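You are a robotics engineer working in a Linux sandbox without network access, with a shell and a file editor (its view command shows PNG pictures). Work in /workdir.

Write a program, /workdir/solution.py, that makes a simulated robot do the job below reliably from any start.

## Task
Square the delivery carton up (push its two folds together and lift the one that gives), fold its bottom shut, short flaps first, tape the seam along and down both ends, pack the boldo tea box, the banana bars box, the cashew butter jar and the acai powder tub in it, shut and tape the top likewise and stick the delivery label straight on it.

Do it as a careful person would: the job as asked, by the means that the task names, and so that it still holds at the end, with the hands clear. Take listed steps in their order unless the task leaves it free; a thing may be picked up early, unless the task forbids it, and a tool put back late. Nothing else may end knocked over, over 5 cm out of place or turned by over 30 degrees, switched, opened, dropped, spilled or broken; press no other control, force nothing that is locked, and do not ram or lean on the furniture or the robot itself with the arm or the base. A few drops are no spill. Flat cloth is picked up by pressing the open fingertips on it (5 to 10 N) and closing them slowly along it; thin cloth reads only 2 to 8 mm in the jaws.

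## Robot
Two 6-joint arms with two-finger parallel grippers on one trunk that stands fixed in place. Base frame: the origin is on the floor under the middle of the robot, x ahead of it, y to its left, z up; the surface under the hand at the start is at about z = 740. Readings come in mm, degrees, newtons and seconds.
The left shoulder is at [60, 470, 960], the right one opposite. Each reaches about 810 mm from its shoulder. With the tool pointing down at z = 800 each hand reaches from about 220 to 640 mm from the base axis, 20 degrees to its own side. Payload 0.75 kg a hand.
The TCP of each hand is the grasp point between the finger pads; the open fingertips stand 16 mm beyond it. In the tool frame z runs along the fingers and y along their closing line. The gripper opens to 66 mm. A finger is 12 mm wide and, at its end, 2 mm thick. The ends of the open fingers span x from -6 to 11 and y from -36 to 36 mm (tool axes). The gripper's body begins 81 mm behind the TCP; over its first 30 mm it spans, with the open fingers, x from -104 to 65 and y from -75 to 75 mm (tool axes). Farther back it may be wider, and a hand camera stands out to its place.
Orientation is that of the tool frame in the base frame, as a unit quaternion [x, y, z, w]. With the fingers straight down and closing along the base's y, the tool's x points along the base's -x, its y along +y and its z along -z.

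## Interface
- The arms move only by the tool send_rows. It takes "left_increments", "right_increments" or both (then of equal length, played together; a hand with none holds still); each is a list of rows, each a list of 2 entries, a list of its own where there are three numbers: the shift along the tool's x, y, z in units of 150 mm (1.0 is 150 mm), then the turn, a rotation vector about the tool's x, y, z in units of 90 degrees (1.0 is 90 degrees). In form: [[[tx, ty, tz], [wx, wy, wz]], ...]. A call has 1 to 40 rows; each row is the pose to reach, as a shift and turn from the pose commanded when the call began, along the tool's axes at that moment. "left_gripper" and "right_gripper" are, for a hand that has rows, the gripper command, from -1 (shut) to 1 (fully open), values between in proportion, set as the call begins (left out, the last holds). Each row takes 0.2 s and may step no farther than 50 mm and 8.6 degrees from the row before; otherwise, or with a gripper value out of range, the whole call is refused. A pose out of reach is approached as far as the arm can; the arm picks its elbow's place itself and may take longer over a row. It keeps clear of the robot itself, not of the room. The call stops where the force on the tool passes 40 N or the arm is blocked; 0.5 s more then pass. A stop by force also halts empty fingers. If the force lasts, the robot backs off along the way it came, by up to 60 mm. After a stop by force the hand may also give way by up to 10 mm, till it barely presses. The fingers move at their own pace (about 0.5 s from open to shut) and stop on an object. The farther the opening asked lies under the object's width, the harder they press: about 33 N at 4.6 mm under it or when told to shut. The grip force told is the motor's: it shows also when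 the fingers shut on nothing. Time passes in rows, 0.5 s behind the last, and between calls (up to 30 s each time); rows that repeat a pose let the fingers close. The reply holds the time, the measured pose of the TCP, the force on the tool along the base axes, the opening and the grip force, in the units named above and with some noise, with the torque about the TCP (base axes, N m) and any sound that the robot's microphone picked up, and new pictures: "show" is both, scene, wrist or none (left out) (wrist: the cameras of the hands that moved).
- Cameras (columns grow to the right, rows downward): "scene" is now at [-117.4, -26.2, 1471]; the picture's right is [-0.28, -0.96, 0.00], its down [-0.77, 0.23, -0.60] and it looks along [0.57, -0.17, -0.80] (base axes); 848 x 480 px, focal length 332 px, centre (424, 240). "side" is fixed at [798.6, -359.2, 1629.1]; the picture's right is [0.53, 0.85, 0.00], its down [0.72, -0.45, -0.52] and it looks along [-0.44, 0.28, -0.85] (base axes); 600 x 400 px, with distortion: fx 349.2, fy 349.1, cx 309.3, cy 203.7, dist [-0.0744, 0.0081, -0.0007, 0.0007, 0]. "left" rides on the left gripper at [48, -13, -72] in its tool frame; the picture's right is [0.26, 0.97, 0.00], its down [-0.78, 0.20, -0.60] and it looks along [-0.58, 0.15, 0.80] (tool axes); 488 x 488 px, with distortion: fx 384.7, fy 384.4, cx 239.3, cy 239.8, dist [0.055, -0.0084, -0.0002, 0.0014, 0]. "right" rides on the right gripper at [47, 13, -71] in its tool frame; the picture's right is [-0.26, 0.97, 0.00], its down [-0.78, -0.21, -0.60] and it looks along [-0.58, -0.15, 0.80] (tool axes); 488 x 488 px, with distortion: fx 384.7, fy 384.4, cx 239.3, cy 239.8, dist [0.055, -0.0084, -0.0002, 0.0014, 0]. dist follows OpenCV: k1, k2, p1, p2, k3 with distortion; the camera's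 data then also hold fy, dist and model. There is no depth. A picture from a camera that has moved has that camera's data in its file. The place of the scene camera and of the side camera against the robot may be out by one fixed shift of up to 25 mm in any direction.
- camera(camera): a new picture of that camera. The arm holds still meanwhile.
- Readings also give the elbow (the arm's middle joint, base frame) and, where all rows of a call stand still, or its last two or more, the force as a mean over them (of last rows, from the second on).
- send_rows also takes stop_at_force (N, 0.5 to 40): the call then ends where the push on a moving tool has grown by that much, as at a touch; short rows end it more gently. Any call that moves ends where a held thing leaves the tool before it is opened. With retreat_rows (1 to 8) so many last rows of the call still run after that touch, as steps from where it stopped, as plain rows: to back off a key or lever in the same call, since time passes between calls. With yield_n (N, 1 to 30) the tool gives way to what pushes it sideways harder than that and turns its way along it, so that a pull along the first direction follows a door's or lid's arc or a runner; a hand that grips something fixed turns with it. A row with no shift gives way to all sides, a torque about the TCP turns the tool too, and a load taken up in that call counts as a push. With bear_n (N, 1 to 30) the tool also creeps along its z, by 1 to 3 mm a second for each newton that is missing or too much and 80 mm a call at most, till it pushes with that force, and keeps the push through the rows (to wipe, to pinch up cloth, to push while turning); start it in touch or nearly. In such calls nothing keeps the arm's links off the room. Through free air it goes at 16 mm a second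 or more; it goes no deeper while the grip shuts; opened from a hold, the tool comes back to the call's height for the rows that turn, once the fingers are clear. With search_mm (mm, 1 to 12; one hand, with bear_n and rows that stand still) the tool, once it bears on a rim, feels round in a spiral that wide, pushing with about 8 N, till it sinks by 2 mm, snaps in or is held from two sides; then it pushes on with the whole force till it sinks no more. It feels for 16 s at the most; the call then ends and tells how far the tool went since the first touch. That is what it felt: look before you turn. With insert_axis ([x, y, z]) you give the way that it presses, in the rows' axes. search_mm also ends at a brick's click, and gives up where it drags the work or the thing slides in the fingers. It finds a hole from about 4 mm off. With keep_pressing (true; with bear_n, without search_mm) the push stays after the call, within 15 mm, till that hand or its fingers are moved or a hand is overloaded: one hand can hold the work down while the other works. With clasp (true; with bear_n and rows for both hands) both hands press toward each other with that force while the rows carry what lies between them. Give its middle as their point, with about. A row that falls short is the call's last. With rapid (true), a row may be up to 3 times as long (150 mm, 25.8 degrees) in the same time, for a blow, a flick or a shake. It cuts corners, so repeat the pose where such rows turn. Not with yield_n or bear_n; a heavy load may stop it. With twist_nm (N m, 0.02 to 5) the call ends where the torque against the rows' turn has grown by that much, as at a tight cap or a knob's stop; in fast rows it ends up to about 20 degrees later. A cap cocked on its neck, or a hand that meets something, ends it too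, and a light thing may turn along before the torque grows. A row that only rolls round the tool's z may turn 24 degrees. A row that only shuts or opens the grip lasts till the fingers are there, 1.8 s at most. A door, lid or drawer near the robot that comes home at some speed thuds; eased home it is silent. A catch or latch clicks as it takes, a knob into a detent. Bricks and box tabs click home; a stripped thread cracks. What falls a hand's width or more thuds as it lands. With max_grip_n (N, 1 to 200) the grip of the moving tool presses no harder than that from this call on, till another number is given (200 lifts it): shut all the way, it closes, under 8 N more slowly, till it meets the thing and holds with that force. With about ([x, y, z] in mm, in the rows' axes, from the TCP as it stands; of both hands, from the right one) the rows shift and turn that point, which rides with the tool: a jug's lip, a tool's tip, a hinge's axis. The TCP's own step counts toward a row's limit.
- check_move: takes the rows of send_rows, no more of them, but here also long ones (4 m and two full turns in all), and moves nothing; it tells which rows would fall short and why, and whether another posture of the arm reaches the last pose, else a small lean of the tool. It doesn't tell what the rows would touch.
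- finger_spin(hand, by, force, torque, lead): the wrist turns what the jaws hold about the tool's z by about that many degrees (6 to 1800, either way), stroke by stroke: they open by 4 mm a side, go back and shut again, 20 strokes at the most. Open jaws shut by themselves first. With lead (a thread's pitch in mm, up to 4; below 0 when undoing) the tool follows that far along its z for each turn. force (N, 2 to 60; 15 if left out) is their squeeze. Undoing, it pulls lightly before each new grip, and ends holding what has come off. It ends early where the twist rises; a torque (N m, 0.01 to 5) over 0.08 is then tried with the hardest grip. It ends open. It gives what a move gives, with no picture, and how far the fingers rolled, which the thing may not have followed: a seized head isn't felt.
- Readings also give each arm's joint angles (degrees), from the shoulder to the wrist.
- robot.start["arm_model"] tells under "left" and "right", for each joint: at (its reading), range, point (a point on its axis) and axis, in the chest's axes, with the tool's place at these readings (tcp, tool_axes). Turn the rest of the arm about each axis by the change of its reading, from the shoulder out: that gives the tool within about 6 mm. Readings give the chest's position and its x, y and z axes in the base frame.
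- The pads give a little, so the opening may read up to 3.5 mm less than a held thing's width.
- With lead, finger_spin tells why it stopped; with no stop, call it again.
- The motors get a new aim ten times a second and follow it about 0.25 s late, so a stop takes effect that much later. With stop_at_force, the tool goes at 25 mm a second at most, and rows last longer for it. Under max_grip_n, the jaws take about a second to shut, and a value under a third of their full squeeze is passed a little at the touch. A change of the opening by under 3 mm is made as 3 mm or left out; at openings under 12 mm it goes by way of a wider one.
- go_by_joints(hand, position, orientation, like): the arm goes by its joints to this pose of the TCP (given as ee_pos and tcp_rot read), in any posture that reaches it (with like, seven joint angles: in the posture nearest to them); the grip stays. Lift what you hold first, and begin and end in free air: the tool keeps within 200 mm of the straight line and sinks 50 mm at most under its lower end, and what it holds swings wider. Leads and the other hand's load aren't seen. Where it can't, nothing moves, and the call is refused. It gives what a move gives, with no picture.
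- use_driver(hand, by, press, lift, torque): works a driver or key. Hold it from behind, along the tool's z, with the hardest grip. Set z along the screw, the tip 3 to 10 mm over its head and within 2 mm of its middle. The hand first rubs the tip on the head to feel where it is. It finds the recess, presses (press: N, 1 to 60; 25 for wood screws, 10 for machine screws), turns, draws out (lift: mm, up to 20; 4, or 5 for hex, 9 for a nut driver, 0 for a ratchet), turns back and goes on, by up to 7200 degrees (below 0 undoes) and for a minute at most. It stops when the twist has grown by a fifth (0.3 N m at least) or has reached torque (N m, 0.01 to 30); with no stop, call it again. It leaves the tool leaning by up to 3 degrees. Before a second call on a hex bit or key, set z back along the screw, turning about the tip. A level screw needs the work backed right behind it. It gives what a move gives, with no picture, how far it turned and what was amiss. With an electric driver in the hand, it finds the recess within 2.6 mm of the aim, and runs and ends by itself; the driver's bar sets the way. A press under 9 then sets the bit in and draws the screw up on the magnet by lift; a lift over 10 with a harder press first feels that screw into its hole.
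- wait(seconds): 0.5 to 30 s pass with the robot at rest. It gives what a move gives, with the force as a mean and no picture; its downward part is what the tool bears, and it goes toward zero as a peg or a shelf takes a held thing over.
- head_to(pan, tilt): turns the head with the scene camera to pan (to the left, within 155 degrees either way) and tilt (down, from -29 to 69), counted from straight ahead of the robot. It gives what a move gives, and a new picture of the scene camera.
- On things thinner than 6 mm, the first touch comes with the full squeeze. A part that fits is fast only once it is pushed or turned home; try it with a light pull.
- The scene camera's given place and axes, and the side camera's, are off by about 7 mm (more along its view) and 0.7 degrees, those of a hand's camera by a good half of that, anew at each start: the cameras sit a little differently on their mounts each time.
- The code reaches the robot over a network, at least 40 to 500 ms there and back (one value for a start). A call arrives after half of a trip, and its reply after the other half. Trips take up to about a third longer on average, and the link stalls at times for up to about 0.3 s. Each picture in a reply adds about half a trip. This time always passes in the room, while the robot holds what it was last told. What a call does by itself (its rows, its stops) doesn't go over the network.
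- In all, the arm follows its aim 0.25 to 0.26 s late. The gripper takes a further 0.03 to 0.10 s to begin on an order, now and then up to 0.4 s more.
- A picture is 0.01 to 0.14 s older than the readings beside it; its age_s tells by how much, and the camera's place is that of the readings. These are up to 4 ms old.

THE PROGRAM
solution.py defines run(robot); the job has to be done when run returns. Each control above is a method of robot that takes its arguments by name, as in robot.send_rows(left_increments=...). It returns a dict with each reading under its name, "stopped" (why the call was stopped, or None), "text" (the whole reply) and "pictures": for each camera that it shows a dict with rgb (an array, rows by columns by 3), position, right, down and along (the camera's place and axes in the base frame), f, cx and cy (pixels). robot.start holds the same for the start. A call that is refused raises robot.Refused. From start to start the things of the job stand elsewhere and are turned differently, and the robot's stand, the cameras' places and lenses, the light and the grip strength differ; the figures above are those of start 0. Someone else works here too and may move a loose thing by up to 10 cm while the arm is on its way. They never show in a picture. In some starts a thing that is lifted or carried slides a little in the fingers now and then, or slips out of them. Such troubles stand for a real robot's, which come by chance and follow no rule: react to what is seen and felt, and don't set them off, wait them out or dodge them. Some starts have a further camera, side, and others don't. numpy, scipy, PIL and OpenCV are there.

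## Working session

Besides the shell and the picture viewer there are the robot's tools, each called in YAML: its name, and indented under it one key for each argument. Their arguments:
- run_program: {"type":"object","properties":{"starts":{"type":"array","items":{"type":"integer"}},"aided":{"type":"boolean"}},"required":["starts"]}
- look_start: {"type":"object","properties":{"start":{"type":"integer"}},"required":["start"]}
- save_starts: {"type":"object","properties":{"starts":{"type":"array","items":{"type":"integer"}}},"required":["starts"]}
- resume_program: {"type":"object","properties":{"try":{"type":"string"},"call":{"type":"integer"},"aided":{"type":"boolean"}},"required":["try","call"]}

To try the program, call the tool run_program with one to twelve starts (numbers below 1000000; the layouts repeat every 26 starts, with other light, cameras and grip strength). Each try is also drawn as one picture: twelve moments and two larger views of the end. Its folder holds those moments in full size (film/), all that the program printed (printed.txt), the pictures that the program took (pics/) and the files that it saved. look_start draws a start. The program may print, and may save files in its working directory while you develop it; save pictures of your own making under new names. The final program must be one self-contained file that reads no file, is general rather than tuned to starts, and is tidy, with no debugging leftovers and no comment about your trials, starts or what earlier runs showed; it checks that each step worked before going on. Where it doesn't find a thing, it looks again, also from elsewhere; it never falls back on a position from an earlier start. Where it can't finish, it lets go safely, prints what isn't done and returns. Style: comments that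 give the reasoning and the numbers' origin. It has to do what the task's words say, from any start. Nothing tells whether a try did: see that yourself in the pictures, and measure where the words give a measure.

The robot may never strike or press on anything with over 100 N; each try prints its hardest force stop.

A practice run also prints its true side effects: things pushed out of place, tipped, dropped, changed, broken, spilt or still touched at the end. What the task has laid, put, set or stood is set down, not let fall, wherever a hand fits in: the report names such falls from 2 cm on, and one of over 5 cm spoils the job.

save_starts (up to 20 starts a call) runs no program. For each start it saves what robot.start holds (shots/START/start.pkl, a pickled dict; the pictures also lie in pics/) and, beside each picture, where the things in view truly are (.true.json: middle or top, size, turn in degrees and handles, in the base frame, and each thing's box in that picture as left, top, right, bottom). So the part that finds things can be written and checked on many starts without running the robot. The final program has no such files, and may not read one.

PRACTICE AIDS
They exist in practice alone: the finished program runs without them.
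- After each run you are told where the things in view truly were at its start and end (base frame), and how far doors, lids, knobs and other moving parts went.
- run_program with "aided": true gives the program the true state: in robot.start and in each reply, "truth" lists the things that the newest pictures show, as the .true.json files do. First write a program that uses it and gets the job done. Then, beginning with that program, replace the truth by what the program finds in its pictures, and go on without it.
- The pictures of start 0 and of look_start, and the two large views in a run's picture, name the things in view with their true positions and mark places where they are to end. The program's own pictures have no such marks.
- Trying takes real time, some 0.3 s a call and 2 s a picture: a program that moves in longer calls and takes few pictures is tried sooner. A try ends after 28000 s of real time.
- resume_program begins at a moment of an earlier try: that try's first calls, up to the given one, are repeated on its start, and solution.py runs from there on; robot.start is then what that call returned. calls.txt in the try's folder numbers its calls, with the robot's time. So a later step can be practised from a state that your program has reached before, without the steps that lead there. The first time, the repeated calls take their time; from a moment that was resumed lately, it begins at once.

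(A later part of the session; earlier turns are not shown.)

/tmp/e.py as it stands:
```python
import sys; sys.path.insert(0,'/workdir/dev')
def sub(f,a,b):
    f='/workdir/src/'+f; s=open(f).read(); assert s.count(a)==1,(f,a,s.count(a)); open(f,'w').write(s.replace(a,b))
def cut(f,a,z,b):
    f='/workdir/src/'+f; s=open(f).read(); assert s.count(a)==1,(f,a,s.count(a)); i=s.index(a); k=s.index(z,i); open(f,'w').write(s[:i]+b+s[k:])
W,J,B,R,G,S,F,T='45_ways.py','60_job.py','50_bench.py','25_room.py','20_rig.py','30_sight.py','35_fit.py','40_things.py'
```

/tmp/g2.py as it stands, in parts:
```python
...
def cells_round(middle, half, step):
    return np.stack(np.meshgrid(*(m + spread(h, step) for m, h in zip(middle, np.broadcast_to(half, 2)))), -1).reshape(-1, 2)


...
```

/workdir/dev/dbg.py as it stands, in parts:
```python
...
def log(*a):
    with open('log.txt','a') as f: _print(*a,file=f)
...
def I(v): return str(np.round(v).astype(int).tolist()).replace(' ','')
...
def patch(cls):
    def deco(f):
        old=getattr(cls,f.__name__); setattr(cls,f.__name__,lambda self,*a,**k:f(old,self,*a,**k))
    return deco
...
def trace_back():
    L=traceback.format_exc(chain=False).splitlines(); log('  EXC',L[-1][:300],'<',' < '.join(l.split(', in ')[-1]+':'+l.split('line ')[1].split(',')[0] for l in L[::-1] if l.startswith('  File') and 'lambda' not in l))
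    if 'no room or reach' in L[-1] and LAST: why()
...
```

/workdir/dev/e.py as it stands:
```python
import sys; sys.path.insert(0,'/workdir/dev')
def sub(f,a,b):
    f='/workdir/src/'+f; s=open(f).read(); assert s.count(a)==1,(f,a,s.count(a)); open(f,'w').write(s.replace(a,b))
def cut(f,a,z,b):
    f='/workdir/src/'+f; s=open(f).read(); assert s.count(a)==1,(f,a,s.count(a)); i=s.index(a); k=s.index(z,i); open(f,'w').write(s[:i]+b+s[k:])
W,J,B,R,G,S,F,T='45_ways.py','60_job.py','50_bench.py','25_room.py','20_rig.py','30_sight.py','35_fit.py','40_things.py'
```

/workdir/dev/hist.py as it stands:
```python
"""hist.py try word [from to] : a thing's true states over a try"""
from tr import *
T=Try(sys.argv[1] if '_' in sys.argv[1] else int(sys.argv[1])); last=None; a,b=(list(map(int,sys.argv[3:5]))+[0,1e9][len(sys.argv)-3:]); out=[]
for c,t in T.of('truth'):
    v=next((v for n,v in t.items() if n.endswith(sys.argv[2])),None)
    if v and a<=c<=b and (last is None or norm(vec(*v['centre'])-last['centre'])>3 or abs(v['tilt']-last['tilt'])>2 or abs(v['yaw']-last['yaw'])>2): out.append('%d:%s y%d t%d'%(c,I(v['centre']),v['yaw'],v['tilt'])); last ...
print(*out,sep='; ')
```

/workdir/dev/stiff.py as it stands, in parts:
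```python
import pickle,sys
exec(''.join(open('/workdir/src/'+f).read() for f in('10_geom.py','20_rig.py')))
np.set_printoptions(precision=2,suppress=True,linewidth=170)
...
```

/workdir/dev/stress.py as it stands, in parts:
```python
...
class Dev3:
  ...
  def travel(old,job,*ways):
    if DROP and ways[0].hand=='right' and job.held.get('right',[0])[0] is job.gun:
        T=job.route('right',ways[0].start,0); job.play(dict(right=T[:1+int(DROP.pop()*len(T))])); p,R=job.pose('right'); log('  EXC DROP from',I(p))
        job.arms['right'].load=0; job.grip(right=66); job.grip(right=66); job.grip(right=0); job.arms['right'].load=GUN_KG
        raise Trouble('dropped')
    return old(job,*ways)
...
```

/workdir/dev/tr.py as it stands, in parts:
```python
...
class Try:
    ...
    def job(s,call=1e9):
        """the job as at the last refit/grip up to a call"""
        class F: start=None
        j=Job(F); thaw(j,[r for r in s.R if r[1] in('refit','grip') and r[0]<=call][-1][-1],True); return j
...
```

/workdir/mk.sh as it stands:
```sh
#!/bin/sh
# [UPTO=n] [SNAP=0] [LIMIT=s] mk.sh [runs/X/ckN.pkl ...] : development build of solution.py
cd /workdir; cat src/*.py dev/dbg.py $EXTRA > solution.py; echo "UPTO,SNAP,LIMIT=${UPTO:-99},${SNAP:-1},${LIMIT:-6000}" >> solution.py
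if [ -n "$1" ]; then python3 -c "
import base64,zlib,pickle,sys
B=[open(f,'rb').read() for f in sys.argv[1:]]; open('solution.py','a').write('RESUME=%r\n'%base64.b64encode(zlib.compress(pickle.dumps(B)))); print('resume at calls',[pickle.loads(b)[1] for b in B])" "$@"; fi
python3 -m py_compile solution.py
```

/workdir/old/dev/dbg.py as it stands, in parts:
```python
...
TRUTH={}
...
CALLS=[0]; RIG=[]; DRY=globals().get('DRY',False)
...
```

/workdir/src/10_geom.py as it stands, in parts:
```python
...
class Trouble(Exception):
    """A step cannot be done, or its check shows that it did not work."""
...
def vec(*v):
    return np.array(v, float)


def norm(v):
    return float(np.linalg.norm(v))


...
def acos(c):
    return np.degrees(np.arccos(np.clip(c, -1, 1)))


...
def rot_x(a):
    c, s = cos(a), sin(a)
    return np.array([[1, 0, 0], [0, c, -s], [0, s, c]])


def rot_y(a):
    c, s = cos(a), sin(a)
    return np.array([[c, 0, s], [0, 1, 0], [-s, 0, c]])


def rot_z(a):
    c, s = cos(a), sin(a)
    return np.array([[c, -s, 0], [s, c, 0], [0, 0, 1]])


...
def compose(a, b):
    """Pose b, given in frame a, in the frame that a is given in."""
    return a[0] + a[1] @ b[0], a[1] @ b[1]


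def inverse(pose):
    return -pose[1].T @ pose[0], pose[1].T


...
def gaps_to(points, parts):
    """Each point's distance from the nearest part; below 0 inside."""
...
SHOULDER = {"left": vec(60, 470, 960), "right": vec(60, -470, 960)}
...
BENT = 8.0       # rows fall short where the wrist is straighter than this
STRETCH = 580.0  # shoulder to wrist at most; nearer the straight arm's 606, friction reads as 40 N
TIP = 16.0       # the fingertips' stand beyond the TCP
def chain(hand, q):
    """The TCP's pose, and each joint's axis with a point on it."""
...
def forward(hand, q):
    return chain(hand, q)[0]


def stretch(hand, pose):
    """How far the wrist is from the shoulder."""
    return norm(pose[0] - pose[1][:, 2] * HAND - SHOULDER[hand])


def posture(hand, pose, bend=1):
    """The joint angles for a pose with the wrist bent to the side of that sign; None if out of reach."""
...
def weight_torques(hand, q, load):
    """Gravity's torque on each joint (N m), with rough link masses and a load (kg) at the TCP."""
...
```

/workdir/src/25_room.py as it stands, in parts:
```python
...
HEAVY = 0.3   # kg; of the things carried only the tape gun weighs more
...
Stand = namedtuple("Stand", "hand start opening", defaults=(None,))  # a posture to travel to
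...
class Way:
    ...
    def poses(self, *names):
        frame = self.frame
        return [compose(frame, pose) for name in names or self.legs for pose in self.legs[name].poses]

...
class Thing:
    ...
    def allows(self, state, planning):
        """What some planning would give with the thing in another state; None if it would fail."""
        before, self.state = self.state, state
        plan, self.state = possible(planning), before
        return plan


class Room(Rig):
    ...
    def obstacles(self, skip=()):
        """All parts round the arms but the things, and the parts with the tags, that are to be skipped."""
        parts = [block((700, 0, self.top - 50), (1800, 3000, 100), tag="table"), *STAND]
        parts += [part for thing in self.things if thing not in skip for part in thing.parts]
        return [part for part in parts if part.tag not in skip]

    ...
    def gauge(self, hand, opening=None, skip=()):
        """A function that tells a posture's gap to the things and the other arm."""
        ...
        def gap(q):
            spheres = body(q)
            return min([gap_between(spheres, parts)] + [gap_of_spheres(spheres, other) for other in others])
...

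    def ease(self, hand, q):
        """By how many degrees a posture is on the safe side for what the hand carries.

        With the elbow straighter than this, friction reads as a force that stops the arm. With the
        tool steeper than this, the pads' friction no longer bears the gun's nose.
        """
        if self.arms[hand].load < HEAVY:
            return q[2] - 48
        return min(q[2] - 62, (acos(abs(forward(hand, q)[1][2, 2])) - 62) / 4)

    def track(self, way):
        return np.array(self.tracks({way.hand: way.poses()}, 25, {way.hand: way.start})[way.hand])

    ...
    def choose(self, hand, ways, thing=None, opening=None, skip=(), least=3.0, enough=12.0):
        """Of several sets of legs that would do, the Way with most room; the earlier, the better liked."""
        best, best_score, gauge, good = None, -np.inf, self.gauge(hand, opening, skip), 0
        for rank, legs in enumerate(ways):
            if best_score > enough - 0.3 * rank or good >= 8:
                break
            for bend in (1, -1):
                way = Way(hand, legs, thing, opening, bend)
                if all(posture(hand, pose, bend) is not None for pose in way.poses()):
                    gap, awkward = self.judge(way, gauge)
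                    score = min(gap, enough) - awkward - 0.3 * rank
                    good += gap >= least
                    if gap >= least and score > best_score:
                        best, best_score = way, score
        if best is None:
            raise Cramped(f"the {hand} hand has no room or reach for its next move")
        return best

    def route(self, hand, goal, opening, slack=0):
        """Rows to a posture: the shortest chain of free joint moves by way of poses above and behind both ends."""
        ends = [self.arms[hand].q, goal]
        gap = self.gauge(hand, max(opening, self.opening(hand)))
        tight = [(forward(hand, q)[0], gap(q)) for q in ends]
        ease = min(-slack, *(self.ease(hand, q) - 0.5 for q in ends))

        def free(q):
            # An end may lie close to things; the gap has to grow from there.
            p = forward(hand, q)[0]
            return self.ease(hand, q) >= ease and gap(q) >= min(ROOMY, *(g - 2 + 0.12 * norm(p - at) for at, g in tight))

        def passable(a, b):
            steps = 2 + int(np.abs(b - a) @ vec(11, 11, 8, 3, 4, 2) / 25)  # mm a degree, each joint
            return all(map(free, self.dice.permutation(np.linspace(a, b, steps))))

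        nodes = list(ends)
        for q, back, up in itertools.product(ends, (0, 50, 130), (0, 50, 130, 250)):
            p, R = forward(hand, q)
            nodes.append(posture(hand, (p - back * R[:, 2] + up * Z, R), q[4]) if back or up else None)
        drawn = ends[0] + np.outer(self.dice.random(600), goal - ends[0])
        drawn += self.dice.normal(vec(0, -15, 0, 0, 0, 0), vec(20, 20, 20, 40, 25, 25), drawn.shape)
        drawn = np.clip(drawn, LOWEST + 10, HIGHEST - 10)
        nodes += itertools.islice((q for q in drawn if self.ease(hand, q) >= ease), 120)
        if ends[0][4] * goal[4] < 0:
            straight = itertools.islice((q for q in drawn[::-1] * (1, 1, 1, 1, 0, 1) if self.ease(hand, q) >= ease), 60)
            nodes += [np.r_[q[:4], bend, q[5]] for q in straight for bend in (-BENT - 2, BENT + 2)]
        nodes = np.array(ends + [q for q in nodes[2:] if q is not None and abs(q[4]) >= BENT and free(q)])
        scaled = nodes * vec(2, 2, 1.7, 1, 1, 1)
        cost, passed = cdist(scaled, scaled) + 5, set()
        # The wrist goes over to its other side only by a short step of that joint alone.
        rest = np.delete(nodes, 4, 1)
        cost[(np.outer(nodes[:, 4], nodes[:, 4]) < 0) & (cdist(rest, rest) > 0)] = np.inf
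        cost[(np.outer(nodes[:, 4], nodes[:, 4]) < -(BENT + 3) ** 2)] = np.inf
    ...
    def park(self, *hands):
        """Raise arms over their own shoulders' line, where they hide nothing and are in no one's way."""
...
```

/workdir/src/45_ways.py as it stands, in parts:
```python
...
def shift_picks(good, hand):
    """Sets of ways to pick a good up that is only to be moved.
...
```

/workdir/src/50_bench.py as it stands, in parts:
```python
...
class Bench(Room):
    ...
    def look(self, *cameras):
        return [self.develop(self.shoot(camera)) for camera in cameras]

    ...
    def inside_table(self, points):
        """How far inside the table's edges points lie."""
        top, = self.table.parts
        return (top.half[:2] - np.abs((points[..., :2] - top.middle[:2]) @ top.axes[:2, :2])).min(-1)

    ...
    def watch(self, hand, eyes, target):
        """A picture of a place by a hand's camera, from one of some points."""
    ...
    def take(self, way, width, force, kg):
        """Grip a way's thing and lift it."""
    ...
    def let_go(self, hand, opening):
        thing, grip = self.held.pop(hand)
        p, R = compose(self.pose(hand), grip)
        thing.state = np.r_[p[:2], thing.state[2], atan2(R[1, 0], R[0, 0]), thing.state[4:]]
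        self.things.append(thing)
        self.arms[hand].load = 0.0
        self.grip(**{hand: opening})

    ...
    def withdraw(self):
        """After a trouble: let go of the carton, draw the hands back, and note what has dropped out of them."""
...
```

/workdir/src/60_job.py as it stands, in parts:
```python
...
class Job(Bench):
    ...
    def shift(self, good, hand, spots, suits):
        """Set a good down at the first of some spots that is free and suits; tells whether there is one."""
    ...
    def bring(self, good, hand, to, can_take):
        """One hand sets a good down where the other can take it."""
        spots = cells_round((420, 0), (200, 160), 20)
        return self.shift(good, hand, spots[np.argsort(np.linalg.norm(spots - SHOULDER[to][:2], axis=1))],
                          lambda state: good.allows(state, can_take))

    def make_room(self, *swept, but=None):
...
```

```bash
cd /workdir/dev; python3 - <<'EOF'
from e import *
cut(R,'''    def ease(self, hand, q):''','''    def track(self''','''    def ease(self, hand, q):
        """How far a posture is on the safe side of some limits for what the hand carries, in like measure.

        With the elbow straighter than this, friction reads as a force that stops the arm. With the tool
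        steeper, the pads' friction no longer bears the gun's nose. The shoulder stalls at 11.4 N m.
        """
        load = self.arms[hand].load
        if load < HEAVY:
            return vec(q[2] - 48)
        return vec(q[2] - 62, (acos(abs(forward(hand, q)[1][2, 2])) - 62) / 4, 5 * (10 - weight_torques(hand, q, load)[1]))

''')
sub(R,'''        ease = min(-slack, *(self.ease(hand, q) - 0.5 for q in ends))

''','''        ease = np.minimum(-slack, np.minimum(*(self.ease(hand, q) - 0.5 for q in ends)))

        def easy(q):
            return np.all(self.ease(hand, q) >= ease)

''')
sub(R,'''return self.ease(hand, q) >= ease and gap(q)''','''return easy(q) and gap(q)''')
sub(R,'''itertools.islice((q for q in drawn if self.ease(hand, q) >= ease), 120)''','''itertools.islice(filter(easy, drawn), 120)''')
sub(R,'''itertools.islice((q for q in drawn[::-1] * (1, 1, 1, 1, 0, 1) if self.ease(hand, q) >= ease), 60)''','''itertools.islice(filter(easy, drawn[::-1] * (1, 1, 1, 1, 0, 1)), 60)''')
sub(R,'''                if all(posture(hand, pose, bend) is not None for pose in way.poses()):''','''                # Some reach is kept in hand for what a closer look will change.
                if all(stretch(hand, pose) < STRETCH - 6 and posture(hand, pose, bend) is not None for pose in way.poses()):''')
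sub('10_geom.py','STRETCH = 580.0','STRETCH = 583.0')
sub(J,'''        """One hand sets a good down where the other can take it."""
        spots = cells_round((420, 0), (200, 160), 20)
        return self.shift(good, hand, spots[np.argsort(np.linalg.norm(spots - SHOULDER[to][:2], axis=1))],
                          lambda state: good.allows(state, can_take))
''','''        """One hand sets a good down where the other can take it; best so far from the table's edge that a slip leaves it on the top."""
        spots = cells_round((420, 0), (200, 160), 20)
        cost = np.linalg.norm(spots - SHOULDER[to][:2], axis=1) - np.minimum(self.inside_table(spots), 130)
        return self.shift(good, hand, spots[np.argsort(cost)], lambda state: good.allows(state, can_take))
''')
EOF
cat > drop.py <<'EOF'
# pictures of toppled goods: let each fall, tilted
class Dev3:
  @patch(Job)
  def stages(old,job):
    S=old(job); rng=np.random.default_rng(int(job.now['left_ee_pos'][0]*10))
    def drop(good):
        if job.troubles: return
        pick=job.choose('left',itertools.chain(*shift_picks(good,'left')),good,good.opening,(good,))
        job.take(pick,good.size[1],good.squeeze,.1); grip=job.held['left'][1]; gauge=job.gauge('left')
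        for _ in range(4000):
            p=vec(rng.uniform(330,560),rng.uniform(-50,560),rng.uniform(800,870)); R=rot_z(rng.uniform(0,360))@(rot_y(rng.choice([-65,65])) if good.round else rot_x(rng.choice([-75,75])))
            q=posture('left',compose((p,R),inverse(grip)),job.arms['left'].q[4])
            if q is not None and job.inside_table(p)>110 and gaps_to(p[None]*(1,1,0)+750*Z,job.obstacles(('table',)))[0]>70 and gauge(q)>20: break
        else: raise Trouble('no place')
        job.travel(Stand('left',q)); job.let_go('left',66); job.withdraw(); job.park('left'); job.look('scene'); log('DROPPED',good.name,CALLS[0],I(p),I(TRUTH[good.name]['centre']),TRUTH[good.name]['tilt'])
        good.state[:2]=TRUTH[good.name]['centre'][:2]; c=good.state[:3]
        job.watch('left',[c+vec(-90,30,170),c+vec(-150,100,220)],c); job.park('left')
    def safe(good):
        def g():
            try: drop(good)
            except Exception: trace_back()
        return 'x',g
    return S[:1]+[safe(g) for g in list(job.berths)[::-1]]
EOF
cd ..; EXTRA=dev/drop.py SNAP=0 LIMIT=1500 ./mk.sh; cd dev; python3 hist.py 63 "tape gun" | tail -3
```

```text
45:[627,-450,769] y9 t0; 215:[556,-519,868] y8 t71; 216:[719,-474,1175] y92 t108
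```

run_program:
  starts: [2,8,11,14,19,20,24,25]
  aided: true

```text
start 2: the program ran to its end; ended at 305 s after 131 calls; force stops 0; side effects: ord tea was dropped, not set down; ord bars was dropped, not set down; ord butter was dropped, not set down; ord acai was dropped, not set down; boldo tea box was let fall 7 cm into its place; banana bars box was let fall 6 cm into its place; picture: runs/089_start2/film.png
truly, at the start (base frame, mm): delivery carton middle [515.0, -51.0, 742.0], turned -74.0 degrees; boldo tea box middle [318.0, 165.0, 770.0], turned -28.0 degrees; delivery carton inside top [473.0, -63.0, 818.0], turned -74.0 degrees; banana bars box middle [440.0, 120.0, 761.0], turned 83.0 degrees; cashew butter jar middle [306.0, 310.0, 773.0], turned 152.0 degrees; acai powder tub middle [414.0, 368.0, 777.0], turned 67.0 degrees; delivery label middle [561.0, 186.0, 815.0], turned -52.0 degrees; delivery carton left bottom flap middle [424.0, -41.0, 748.0], turned to 0.0 degrees (shut 90.0, open 0.0); delivery carton front bottom flap middle [430.0, -76.0, 742.0], turned to 0.0 degrees (shut 90.0, open 0.0); delivery carton back bottom flap middle [472.0, -220.0, 751.0], turned to 0.0 degrees (shut 90.0, open 0.0); delivery carton left wall middle [506.0, -17.0, 748.0], turned to 2.0 degrees (shut 90.0, open 0.0); delivery carton back wall middle [557.0, -195.0, 751.0], turned to 178.0 degrees (shut 90.0, open 0.0); delivery carton left top flap middle [587.0, 6.0, 748.0], turned to 0.0 degrees (shut 90.0, open 0.0); delivery carton front top flap middle [601.0, -26.0, 742.0], turned to 0.0 degrees (shut 90.0, open 0.0); delivery carton back top flap middle [642.0, -170.0, 751.0], turned to 0.0 degrees (shut 90.0, open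 0.0); label feeder middle [582.0, 203.0, 777.0], turned -52.0 degrees
truly, at the end (base frame, mm): boldo tea box middle [357.0, 330.0, 770.0], turned -61.0 degrees; delivery carton inside top [473.0, -63.0, 818.0], turned -74.0 degrees; banana bars box middle [485.0, 324.0, 761.0], turned -42.0 degrees; cashew butter jar middle [425.0, 205.0, 767.0], turned -124.0 degrees; acai powder tub middle [446.0, 432.0, 766.0], turned 13.0 degrees; delivery label middle [561.0, 186.0, 815.0], turned -52.0 degrees
truly, parts that move: delivery carton left bottom flap turns from 90 (shut) to 0 (open) degrees: 0 at the start, 0 to 0 on the way, 0 at the end; delivery carton front bottom flap turns from 90 (shut) to 0 (open) degrees: 0 at the start, 0 to 0 on the way, 0 at the end; delivery carton back bottom flap turns from 90 (shut) to 0 (open) degrees: 0 at the start, 0 to 0 on the way, 0 at the end; delivery carton left wall turns from 90 (shut) to 0 (open) degrees: 2 at the start, 2 to 2 on the way, 2 at the end; delivery carton back wall turns from 90 (shut) to 0 (open) degrees: 178 at the start, 178 to 178 on the way, 178 at the end; delivery carton left top flap turns from 90 (shut) to 0 (open) degrees: 0 at the start, 0 to 0 on the way, 0 at the end; delivery carton front top flap turns from 90 (shut) to 0 (open) degrees: 0 at the start, 0 to 0 on the way, 0 at the end; delivery carton back top flap turns from 90 (shut) to 0 (open) degrees: 0 at the start, 0 to 0 on the way, 0 at the end

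start 8: the program ran to its end; ended at 285 s after 124 calls; force stops 0; side effects: ord bars was dropped, not set down; ord butter was dropped, not set down; banana bars box was let fall 7 cm into its place; cashew butter jar was let fall 5 cm into its place; acai powder tub was let fall 5 cm into its place; picture: runs/089_start8/film.png
truly, at the start (base frame, mm): delivery carton middle [481.0, -144.0, 742.0], turned -74.0 degrees; boldo tea box middle [329.0, 47.0, 770.0], turned -66.0 degrees; delivery carton inside top [438.0, -156.0, 818.0], turned -74.0 degrees; banana bars box middle [461.0, 230.0, 761.0], turned -167.0 degrees; cashew butter jar middle [445.0, 87.0, 773.0], turned 72.0 degrees; acai powder tub middle [329.0, 262.0, 777.0], turned 134.0 degrees; delivery label middle [643.0, 153.0, 815.0], turned -75.0 degrees; delivery carton left bottom flap middle [390.0, -134.0, 748.0], turned to 0.0 degrees (shut 90.0, open 0.0); delivery carton front bottom flap middle [396.0, -168.0, 742.0], turned to 0.0 degrees (shut 90.0, open 0.0); delivery carton left wall middle [472.0, -110.0, 748.0], turned to 2.0 degrees (shut 90.0, open 0.0); delivery carton back bottom flap middle [437.0, -313.0, 751.0], turned to 0.0 degrees (shut 90.0, open 0.0); delivery carton right bottom flap middle [450.0, -345.0, 744.0], turned to -0.0 degrees (shut 90.0, open 0.0); delivery carton left top flap middle [553.0, -87.0, 748.0], turned to 0.0 degrees (shut 90.0, open 0.0); delivery carton back wall middle [522.0, -288.0, 751.0], turned to 178.0 degrees (shut 90.0, open 0.0); delivery carton front top flap middle [567.0, -120.0, 742.0], turned to 0.0 degrees (shut 90.0, open 0.0); delivery carton back top flap middle [608.0, -264.0, 751.0], turned to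 0.0 degrees (shut 90.0, open 0.0)
truly, at the end (base frame, mm): delivery carton middle [481.0, -144.0, 742.0], turned -74.0 degrees; boldo tea box middle [395.0, 43.0, 770.0], turned -63.0 degrees; delivery carton inside top [438.0, -156.0, 818.0], turned -74.0 degrees; banana bars box middle [508.0, 1.0, 767.0], turned -138.0 degrees; cashew butter jar middle [338.0, 318.0, 773.0], turned -64.0 degrees; acai powder tub middle [547.0, 326.0, 766.0], turned 13.0 degrees; delivery label middle [643.0, 153.0, 815.0], turned -75.0 degrees; delivery carton left bottom flap middle [390.0, -134.0, 748.0], turned to 0.0 degrees (shut 90.0, open 0.0); delivery carton left wall middle [471.0, -110.0, 748.0], turned to 2.0 degrees (shut 90.0, open 0.0); delivery carton front bottom flap middle [396.0, -169.0, 742.0], turned to 0.0 degrees (shut 90.0, open 0.0); delivery carton left top flap middle [553.0, -87.0, 748.0], turned to 0.1 degrees (shut 90.0, open 0.0); delivery carton front top flap middle [567.0, -120.0, 742.0], turned to 0.0 degrees (shut 90.0, open 0.0); label feeder middle [668.0, 160.0, 777.0], turned -75.0 degrees; delivery carton back bottom flap middle [437.0, -313.0, 751.0], turned to 0.0 degrees (shut 90.0, open 0.0); delivery carton back wall middle [522.0, -288.0, 751.0], turned to 178.0 degrees (shut 90.0, open 0.0); delivery carton right bottom flap middle [450.0, -345.0, 744.0], turned to -0.0 degrees (shut 90.0, open 0.0)
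truly, parts that move: delivery carton left bottom flap turns from 90 (shut) to 0 (open) degrees: 0 at the start, 0 to 0 on the way, 0 at the end; delivery carton front bottom flap turns from 90 (shut) to 0 (open) degrees: 0 at the start, 0 to 0 on the way, 0 at the end; delivery carton left wall turns from 90 (shut) to 0 (open) degrees: 2 at the start, 2 to 2 on the way, 2 at the end; delivery carton back bottom flap turns from 90 (shut) to 0 (open) degrees: 0 at the start, 0 to 0 on the way, 0 at the end; delivery carton right bottom flap turns from 90 (shut) to 0 (open) degrees: -0 at the start, -0 to -0 on the way, -0 at the end; delivery carton left top flap turns from 90 (shut) to 0 (open) degrees: 0 at the start, 0 to 0.1 on the way, 0.1 at the end; delivery carton back wall turns from 90 (shut) to 0 (open) degrees: 178 at the start, 178 to 178 on the way, 178 at the end; delivery carton front top flap turns from 90 (shut) to 0 (open) degrees: 0 at the start, 0 to 0 on the way, 0 at the end

start 11: the program ran to its end; ended at 330 s after 131 calls; force stops 0; side effects: ord tea was dropped, not set down; ord bars was dropped, not set down; boldo tea box was let fall 8 cm into its place; banana bars box was let fall 7 cm into its place; cashew butter jar was let fall 5 cm into its place; acai powder tub was let fall 4 cm into its place; picture: runs/089_start11/film.png
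truly, at the start (base frame, mm): delivery carton middle [496.0, -88.0, 742.0], turned -84.0 degrees; boldo tea box middle [343.0, 76.0, 770.0], turned -102.0 degrees; delivery carton inside top [451.0, -92.0, 818.0], turned -84.0 degrees; banana bars box middle [532.0, 126.0, 761.0], turned 76.0 degrees; cashew butter jar middle [335.0, 319.0, 773.0], turned 2.0 degrees; acai powder tub middle [355.0, 201.0, 777.0], turned -172.0 degrees; delivery label middle [619.0, 234.0, 815.0], turned -79.0 degrees; delivery carton front bottom flap middle [407.0, -96.0, 742.0], turned to 0.0 degrees (shut 90.0, open 0.0); delivery carton left bottom flap middle [408.0, -61.0, 748.0], turned to 0.0 degrees (shut 90.0, open 0.0); delivery carton back bottom flap middle [422.0, -246.0, 751.0], turned to 0.0 degrees (shut 90.0, open 0.0); delivery carton left wall middle [492.0, -53.0, 748.0], turned to 2.0 degrees (shut 90.0, open 0.0); delivery carton back wall middle [511.0, -237.0, 751.0], turned to 178.0 degrees (shut 90.0, open 0.0); delivery carton left top flap middle [577.0, -44.0, 748.0], turned to 0.0 degrees (shut 90.0, open 0.0); delivery carton front top flap middle [584.0, -79.0, 742.0], turned to 0.0 degrees (shut 90.0, open 0.0); delivery carton back top flap middle [599.0, -228.0, 751.0], turned to 0.0 degrees (shut 90.0, open 0.0); delivery carton right top flap middle [599.0, -263.0, 744.0], turned to -0.0 degrees (shut 90.0, open 0.0)
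truly, at the end (base frame, mm): delivery carton middle [496.0, -88.0, 742.0], turned -84.0 degrees; boldo tea box middle [401.0, 353.0, 765.0], turned -178.0 degrees; delivery carton inside top [451.0, -92.0, 818.0], turned -84.0 degrees; banana bars box middle [449.0, 98.0, 761.0], turned -145.0 degrees; cashew butter jar middle [434.0, 262.0, 767.0], turned 110.0 degrees; acai powder tub middle [528.0, 384.0, 777.0], turned 48.0 degrees; delivery label middle [619.0, 234.0, 815.0], turned -79.0 degrees
truly, parts that move: delivery carton front bottom flap turns from 90 (shut) to 0 (open) degrees: 0 at the start, 0 to 0 on the way, 0 at the end; delivery carton left bottom flap turns from 90 (shut) to 0 (open) degrees: 0 at the start, 0 to 0 on the way, 0 at the end; delivery carton back bottom flap turns from 90 (shut) to 0 (open) degrees: 0 at the start, 0 to 0 on the way, 0 at the end; delivery carton left wall turns from 90 (shut) to 0 (open) degrees: 2 at the start, 2 to 2 on the way, 2 at the end; delivery carton back wall turns from 90 (shut) to 0 (open) degrees: 178 at the start, 178 to 178 on the way, 178 at the end; delivery carton left top flap turns from 90 (shut) to 0 (open) degrees: 0 at the start, 0 to 0 on the way, 0 at the end; delivery carton front top flap turns from 90 (shut) to 0 (open) degrees: 0 at the start, 0 to 0 on the way, 0 at the end; delivery carton back top flap turns from 90 (shut) to 0 (open) degrees: 0 at the start, 0 to 0 on the way, 0 at the end

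start 14: the program ran to its end; ended at 327 s after 136 calls; force stops 0; side effects: ord tea was dropped, not set down; ord bars was dropped, not set down; ord butter was dropped, not set down; ord acai was dropped, not set down; boldo tea box was let fall 6 cm into its place; banana bars box was let fall 9 cm into its place; picture: runs/089_start14/film.png
truly, at the start (base frame, mm): delivery carton middle [494.0, -122.0, 742.0], turned -87.0 degrees; boldo tea box middle [350.0, 119.0, 770.0], turned -76.0 degrees; delivery carton inside top [449.0, -124.0, 818.0], turned -87.0 degrees; banana bars box middle [516.0, 120.0, 761.0], turned -158.0 degrees; cashew butter jar middle [456.0, 366.0, 773.0], turned -75.0 degrees; acai powder tub middle [441.0, 256.0, 777.0], turned 126.0 degrees; delivery label middle [661.0, 174.0, 815.0], turned -67.0 degrees; delivery carton left bottom flap middle [407.0, -91.0, 748.0], turned to 0.0 degrees (shut 90.0, open 0.0); delivery carton front bottom flap middle [405.0, -126.0, 742.0], turned to 0.0 degrees (shut 90.0, open 0.0); delivery carton left wall middle [492.0, -87.0, 748.0], turned to 2.0 degrees (shut 90.0, open 0.0); delivery carton back bottom flap middle [412.0, -276.0, 751.0], turned to 0.0 degrees (shut 90.0, open 0.0); delivery carton left top flap middle [577.0, -83.0, 748.0], turned to 0.0 degrees (shut 90.0, open 0.0); delivery carton back wall middle [501.0, -272.0, 751.0], turned to 178.0 degrees (shut 90.0, open 0.0); delivery carton front top flap middle [582.0, -117.0, 742.0], turned to 0.0 degrees (shut 90.0, open 0.0); delivery carton back top flap middle [590.0, -267.0, 751.0], turned to 0.0 degrees (shut 90.0, open 0.0); delivery carton right top flap middle [588.0, -302.0,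 744.0], turned to -0.0 degrees (shut 90.0, open 0.0)
truly, at the end (base frame, mm): boldo tea box middle [407.0, 307.0, 770.0], turned -138.0 degrees; delivery carton inside top [449.0, -124.0, 818.0], turned -87.0 degrees; banana bars box middle [442.0, 149.0, 761.0], turned -125.0 degrees; cashew butter jar middle [510.0, 269.0, 767.0], turned 172.0 degrees; acai powder tub middle [512.0, 338.0, 777.0], turned 42.0 degrees; delivery label middle [661.0, 174.0, 815.0], turned -67.0 degrees
truly, parts that move: delivery carton left bottom flap turns from 90 (shut) to 0 (open) degrees: 0 at the start, 0 to 0 on the way, 0 at the end; delivery carton front bottom flap turns from 90 (shut) to 0 (open) degrees: 0 at the start, 0 to 0 on the way, 0 at the end; delivery carton left wall turns from 90 (shut) to 0 (open) degrees: 2 at the start, 2 to 2 on the way, 2 at the end; delivery carton back bottom flap turns from 90 (shut) to 0 (open) degrees: 0 at the start, 0 to 0 on the way, 0 at the end; delivery carton left top flap turns from 90 (shut) to 0 (open) degrees: 0 at the start, 0 to 0 on the way, 0 at the end; delivery carton back wall turns from 90 (shut) to 0 (open) degrees: 178 at the start, 178 to 178 on the way, 178 at the end; delivery carton front top flap turns from 90 (shut) to 0 (open) degrees: 0 at the start, 0 to 0 on the way, 0 at the end; delivery carton back top flap turns from 90 (shut) to 0 (open) degrees: 0 at the start, 0 to 0 on the way, 0 at the end

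start 19: the program ran to its end; ended at 295 s after 128 calls; force stops 0; side effects: ord acai on the floor; ord tea was dropped, not set down; ord bars was dropped, not set down; ord butter was dropped, not set down; boldo tea box was let fall 6 cm into its place; banana bars box was let fall 5 cm into its place; picture: runs/089_start19/film.png
truly, at the start (base frame, mm): delivery carton middle [390.0, -133.0, 742.0], turned -74.0 degrees; boldo tea box middle [394.0, 66.0, 770.0], turned -109.0 degrees; delivery carton inside top [347.0, -145.0, 818.0], turned -74.0 degrees; banana bars box middle [529.0, 83.0, 761.0], turned 62.0 degrees; cashew butter jar middle [401.0, 183.0, 773.0], turned -109.0 degrees; acai powder tub middle [446.0, 281.0, 777.0], turned 71.0 degrees; delivery label middle [657.0, 156.0, 815.0], turned -83.0 degrees; delivery carton left bottom flap middle [298.0, -123.0, 748.0], turned to 0.0 degrees (shut 90.0, open 0.0); delivery carton left wall middle [380.0, -99.0, 748.0], turned to 2.0 degrees (shut 90.0, open 0.0); delivery carton front bottom flap middle [304.0, -157.0, 742.0], turned to 0.0 degrees (shut 90.0, open 0.0); delivery carton left top flap middle [462.0, -76.0, 748.0], turned to 0.0 degrees (shut 90.0, open 0.0); delivery carton front top flap middle [475.0, -109.0, 742.0], turned to 0.0 degrees (shut 90.0, open 0.0); delivery carton back bottom flap middle [345.0, -302.0, 751.0], turned to 0.0 degrees (shut 90.0, open 0.0); delivery carton back wall middle [431.0, -277.0, 751.0], turned to 178.0 degrees (shut 90.0, open 0.0); delivery carton back top flap middle [516.0, -253.0, 751.0], turned to 0.0 degrees (shut 90.0, open 0.0)
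truly, at the end (base frame, mm): boldo tea box middle [408.0, 258.0, 770.0], turned -89.0 degrees; delivery carton inside top [347.0, -145.0, 818.0], turned -74.0 degrees; banana bars box middle [522.0, 277.0, 790.0], turned 41.0 degrees; cashew butter jar middle [475.0, 356.0, 767.0], turned -108.0 degrees; acai powder tub middle [607.0, 187.0, 26.0], turned 54.0 degrees; delivery label middle [657.0, 156.0, 815.0], turned -83.0 degrees
truly, parts that move: delivery carton left bottom flap turns from 90 (shut) to 0 (open) degrees: 0 at the start, 0 to 0 on the way, 0 at the end; delivery carton left wall turns from 90 (shut) to 0 (open) degrees: 2 at the start, 2 to 2 on the way, 2 at the end; delivery carton front bottom flap turns from 90 (shut) to 0 (open) degrees: 0 at the start, 0 to 0 on the way, 0 at the end; delivery carton left top flap turns from 90 (shut) to 0 (open) degrees: 0 at the start, 0 to 0 on the way, 0 at the end; delivery carton front top flap turns from 90 (shut) to 0 (open) degrees: 0 at the start, 0 to 0 on the way, 0 at the end; delivery carton back bottom flap turns from 90 (shut) to 0 (open) degrees: 0 at the start, 0 to 0 on the way, 0 at the end; delivery carton back wall turns from 90 (shut) to 0 (open) degrees: 178 at the start, 178 to 178 on the way, 178 at the end; delivery carton back top flap turns from 90 (shut) to 0 (open) degrees: 0 at the start, 0 to 0 on the way, 0 at the end

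start 20: the program ran to its end; ended at 260 s after 117 calls; force stops 0; side effects: ord tea was dropped, not set down; ord bars was dropped, not set down; ord acai was dropped, not set down; boldo tea box was let fall 7 cm into its place; banana bars box was let fall 9 cm into its place; cashew butter jar was let fall 5 cm into its place; picture: runs/089_start20/film.png
truly, at the start (base frame, mm): delivery carton middle [437.0, -76.0, 742.0], turned -76.0 degrees; boldo tea box middle [369.0, 186.0, 770.0], turned 95.0 degrees; delivery carton inside top [393.0, -87.0, 818.0], turned -76.0 degrees; banana bars box middle [485.0, 143.0, 761.0], turned -133.0 degrees; cashew butter jar middle [440.0, 245.0, 773.0], turned 102.0 degrees; acai powder tub middle [467.0, 339.0, 777.0], turned 178.0 degrees; delivery label middle [637.0, 264.0, 815.0], turned -98.0 degrees; delivery carton left bottom flap middle [346.0, -62.0, 748.0], turned to 0.0 degrees (shut 90.0, open 0.0); delivery carton front bottom flap middle [350.0, -97.0, 742.0], turned to 0.0 degrees (shut 90.0, open 0.0); delivery carton left wall middle [428.0, -42.0, 748.0], turned to 2.0 degrees (shut 90.0, open 0.0); delivery carton back bottom flap middle [385.0, -243.0, 751.0], turned to 0.0 degrees (shut 90.0, open 0.0); delivery carton back wall middle [472.0, -222.0, 751.0], turned to 178.0 degrees (shut 90.0, open 0.0); delivery carton left top flap middle [511.0, -22.0, 748.0], turned to 0.0 degrees (shut 90.0, open 0.0); delivery carton front top flap middle [523.0, -56.0, 742.0], turned to 0.0 degrees (shut 90.0, open 0.0); delivery carton back top flap middle [558.0, -201.0, 751.0], turned to 0.0 degrees (shut 90.0, open 0.0); delivery carton right top flap middle [563.0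, -236.0, 744.0], turned to -0.0 degrees (shut 90.0, open 0.0)
truly, at the end (base frame, mm): delivery carton middle [437.0, -76.0, 742.0], turned -76.0 degrees; boldo tea box middle [435.0, 228.0, 770.0], turned 64.0 degrees; delivery carton inside top [393.0, -87.0, 818.0], turned -76.0 degrees; banana bars box middle [475.0, 331.0, 761.0], turned 150.0 degrees; cashew butter jar middle [432.0, 468.0, 767.0], turned -162.0 degrees; acai powder tub middle [593.0, 462.0, 766.0], turned -74.0 degrees; delivery label middle [637.0, 264.0, 815.0], turned -98.0 degrees; delivery carton left wall middle [428.0, -42.0, 748.0], turned to 2.0 degrees (shut 90.0, open 0.0); delivery carton left bottom flap middle [346.0, -62.0, 748.0], turned to 0.0 degrees (shut 90.0, open 0.0); delivery carton left top flap middle [511.0, -22.0, 748.0], turned to 0.0 degrees (shut 90.0, open 0.0); delivery carton front bottom flap middle [350.0, -97.0, 742.0], turned to 0.0 degrees (shut 90.0, open 0.0); delivery carton front top flap middle [523.0, -56.0, 742.0], turned to 0.0 degrees (shut 90.0, open 0.0); label feeder middle [663.0, 260.0, 777.0], turned -98.0 degrees; delivery carton back wall middle [472.0, -222.0, 751.0], turned to 178.0 degrees (shut 90.0, open 0.0); delivery carton back bottom flap middle [385.0, -243.0, 751.0], turned to 0.0 degrees (shut 90.0, open 0.0); delivery carton back top flap middle [558.0, -201.0, 751.0], turned to 0.0 degrees (shut 90.0, open 0.0)
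truly, parts that move: delivery carton left bottom flap turns from 90 (shut) to 0 (open) degrees: 0 at the start, 0 to 0 on the way, 0 at the end; delivery carton front bottom flap turns from 90 (shut) to 0 (open) degrees: 0 at the start, 0 to 0 on the way, 0 at the end; delivery carton left wall turns from 90 (shut) to 0 (open) degrees: 2 at the start, 2 to 2 on the way, 2 at the end; delivery carton back bottom flap turns from 90 (shut) to 0 (open) degrees: 0 at the start, 0 to 0 on the way, 0 at the end; delivery carton back wall turns from 90 (shut) to 0 (open) degrees: 178 at the start, 178 to 178 on the way, 178 at the end; delivery carton left top flap turns from 90 (shut) to 0 (open) degrees: 0 at the start, 0 to 0 on the way, 0 at the end; delivery carton front top flap turns from 90 (shut) to 0 (open) degrees: 0 at the start, 0 to 0 on the way, 0 at the end; delivery carton back top flap turns from 90 (shut) to 0 (open) degrees: 0 at the start, 0 to 0 on the way, 0 at the end

start 24: the program ran to its end; ended at 346 s after 135 calls; force stops 0; side effects: ord tea was dropped, not set down; ord butter was dropped, not set down; boldo tea box was let fall 8 cm into its place; banana bars box was let fall 5 cm into its place; cashew butter jar was let fall 10 cm into its place; picture: runs/089_start24/film.png
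truly, at the start (base frame, mm): delivery carton middle [500.0, -167.0, 742.0], turned -73.0 degrees; boldo tea box middle [330.0, 75.0, 770.0], turned -78.0 degrees; delivery carton inside top [457.0, -180.0, 818.0], turned -73.0 degrees; banana bars box middle [471.0, 68.0, 761.0], turned 70.0 degrees; cashew butter jar middle [319.0, 217.0, 773.0], turned -141.0 degrees; acai powder tub middle [472.0, 245.0, 777.0], turned 63.0 degrees; delivery label middle [614.0, 172.0, 815.0], turned -79.0 degrees; delivery carton left bottom flap middle [409.0, -158.0, 748.0], turned to 0.0 degrees (shut 90.0, open 0.0); delivery carton front bottom flap middle [415.0, -193.0, 742.0], turned to 0.0 degrees (shut 90.0, open 0.0); delivery carton left wall middle [490.0, -133.0, 748.0], turned to 2.0 degrees (shut 90.0, open 0.0); delivery carton back bottom flap middle [460.0, -336.0, 751.0], turned to 0.0 degrees (shut 90.0, open 0.0); delivery carton left top flap middle [571.0, -108.0, 748.0], turned to 0.0 degrees (shut 90.0, open 0.0); delivery carton front top flap middle [585.0, -141.0, 742.0], turned to 0.0 degrees (shut 90.0, open 0.0); delivery carton back wall middle [544.0, -310.0, 751.0], turned to 178.0 degrees (shut 90.0, open 0.0); label feeder middle [639.0, 177.0, 777.0], turned -79.0 degrees
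truly, at the end (base frame, mm): delivery carton middle [500.0, -167.0, 742.0], turned -73.0 degrees; boldo tea box middle [544.0, 28.0, 765.0], turned -111.0 degrees; delivery carton inside top [457.0, -180.0, 818.0], turned -73.0 degrees; banana bars box middle [409.0, 278.0, 761.0], turned -12.0 degrees; cashew butter jar middle [352.0, 198.0, 767.0], turned 66.0 degrees; acai powder tub middle [515.0, 278.0, 766.0], turned 25.0 degrees; delivery label middle [614.0, 172.0, 815.0], turned -79.0 degrees
truly, parts that move: delivery carton left bottom flap turns from 90 (shut) to 0 (open) degrees: 0 at the start, 0 to 0 on the way, 0 at the end; delivery carton front bottom flap turns from 90 (shut) to 0 (open) degrees: 0 at the start, 0 to 0 on the way, 0 at the end; delivery carton left wall turns from 90 (shut) to 0 (open) degrees: 2 at the start, 2 to 2 on the way, 2 at the end; delivery carton back bottom flap turns from 90 (shut) to 0 (open) degrees: 0 at the start, 0 to 0 on the way, 0 at the end; delivery carton left top flap turns from 90 (shut) to 0 (open) degrees: 0 at the start, 0 to 0 on the way, 0 at the end; delivery carton front top flap turns from 90 (shut) to 0 (open) degrees: 0 at the start, 0 to 0 on the way, 0 at the end; delivery carton back wall turns from 90 (shut) to 0 (open) degrees: 178 at the start, 178 to 178 on the way, 178 at the end; delivery carton back top flap turns from 90 (shut) to 0 (open) degrees: 0 at the start, 0 to 0 on the way, 0 at the end

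start 25: the program ran to its end; ended at 325 s after 125 calls; force stops 0; side effects: ord acai on the floor; ord acai was dropped, not set down; ord tea was dropped, not set down; ord bars was dropped, not set down; boldo tea box was let fall 10 cm into its place; banana bars box was let fall 6 cm into its place; picture: runs/089_start25/film.png
truly, at the start (base frame, mm): delivery carton middle [489.0, -153.0, 742.0], turned -84.0 degrees; boldo tea box middle [334.0, 48.0, 770.0], turned -92.0 degrees; delivery carton inside top [445.0, -158.0, 818.0], turned -84.0 degrees; banana bars box middle [496.0, 71.0, 761.0], turned 30.0 degrees; cashew butter jar middle [376.0, 285.0, 773.0], turned 108.0 degrees; acai powder tub middle [542.0, 207.0, 777.0], turned 168.0 degrees; delivery label middle [670.0, 129.0, 815.0], turned -73.0 degrees; delivery carton left bottom flap middle [401.0, -127.0, 748.0], turned to 0.0 degrees (shut 90.0, open 0.0); delivery carton front bottom flap middle [401.0, -162.0, 742.0], turned to 0.0 degrees (shut 90.0, open 0.0); delivery carton left wall middle [486.0, -118.0, 748.0], turned to 2.0 degrees (shut 90.0, open 0.0); delivery carton back bottom flap middle [416.0, -311.0, 751.0], turned to 0.0 degrees (shut 90.0, open 0.0); delivery carton back wall middle [504.0, -303.0, 751.0], turned to 178.0 degrees (shut 90.0, open 0.0); delivery carton left top flap middle [570.0, -110.0, 748.0], turned to 0.0 degrees (shut 90.0, open 0.0); delivery carton front top flap middle [578.0, -145.0, 742.0], turned to 0.0 degrees (shut 90.0, open 0.0); delivery carton back top flap middle [593.0, -294.0, 751.0], turned to 0.0 degrees (shut 90.0, open 0.0); label feeder middle [695.0, 137.0, 777.0], turned -73.0 degrees
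truly, at the end (base frame, mm): boldo tea box middle [592.0, 272.0, 765.0], turned 138.0 degrees; delivery carton inside top [445.0, -158.0, 818.0], turned -84.0 degrees; banana bars box middle [538.0, 4.0, 765.0], turned 44.0 degrees; cashew butter jar middle [402.0, 169.0, 767.0], turned 35.0 degrees; acai powder tub middle [713.0, 895.0, 26.0], turned -27.0 degrees; delivery label middle [670.0, 129.0, 815.0], turned -73.0 degrees
truly, parts that move: delivery carton left bottom flap turns from 90 (shut) to 0 (open) degrees: 0 at the start, 0 to 0 on the way, 0 at the end; delivery carton front bottom flap turns from 90 (shut) to 0 (open) degrees: 0 at the start, 0 to 0.1 on the way, 0.1 at the end; delivery carton left wall turns from 90 (shut) to 0 (open) degrees: 2 at the start, 2 to 2 on the way, 2 at the end; delivery carton back bottom flap turns from 90 (shut) to 0 (open) degrees: 0 at the start, 0 to 0 on the way, 0 at the end; delivery carton back wall turns from 90 (shut) to 0 (open) degrees: 178 at the start, 178 to 178 on the way, 178 at the end; delivery carton left top flap turns from 90 (shut) to 0 (open) degrees: 0 at the start, 0 to 0.2 on the way, 0.2 at the end; delivery carton front top flap turns from 90 (shut) to 0 (open) degrees: 0 at the start, 0 to 0.2 on the way, 0.2 at the end; delivery carton back top flap turns from 90 (shut) to 0 (open) degrees: 0 at the start, 0 to 0 on the way, 0 at the end
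```

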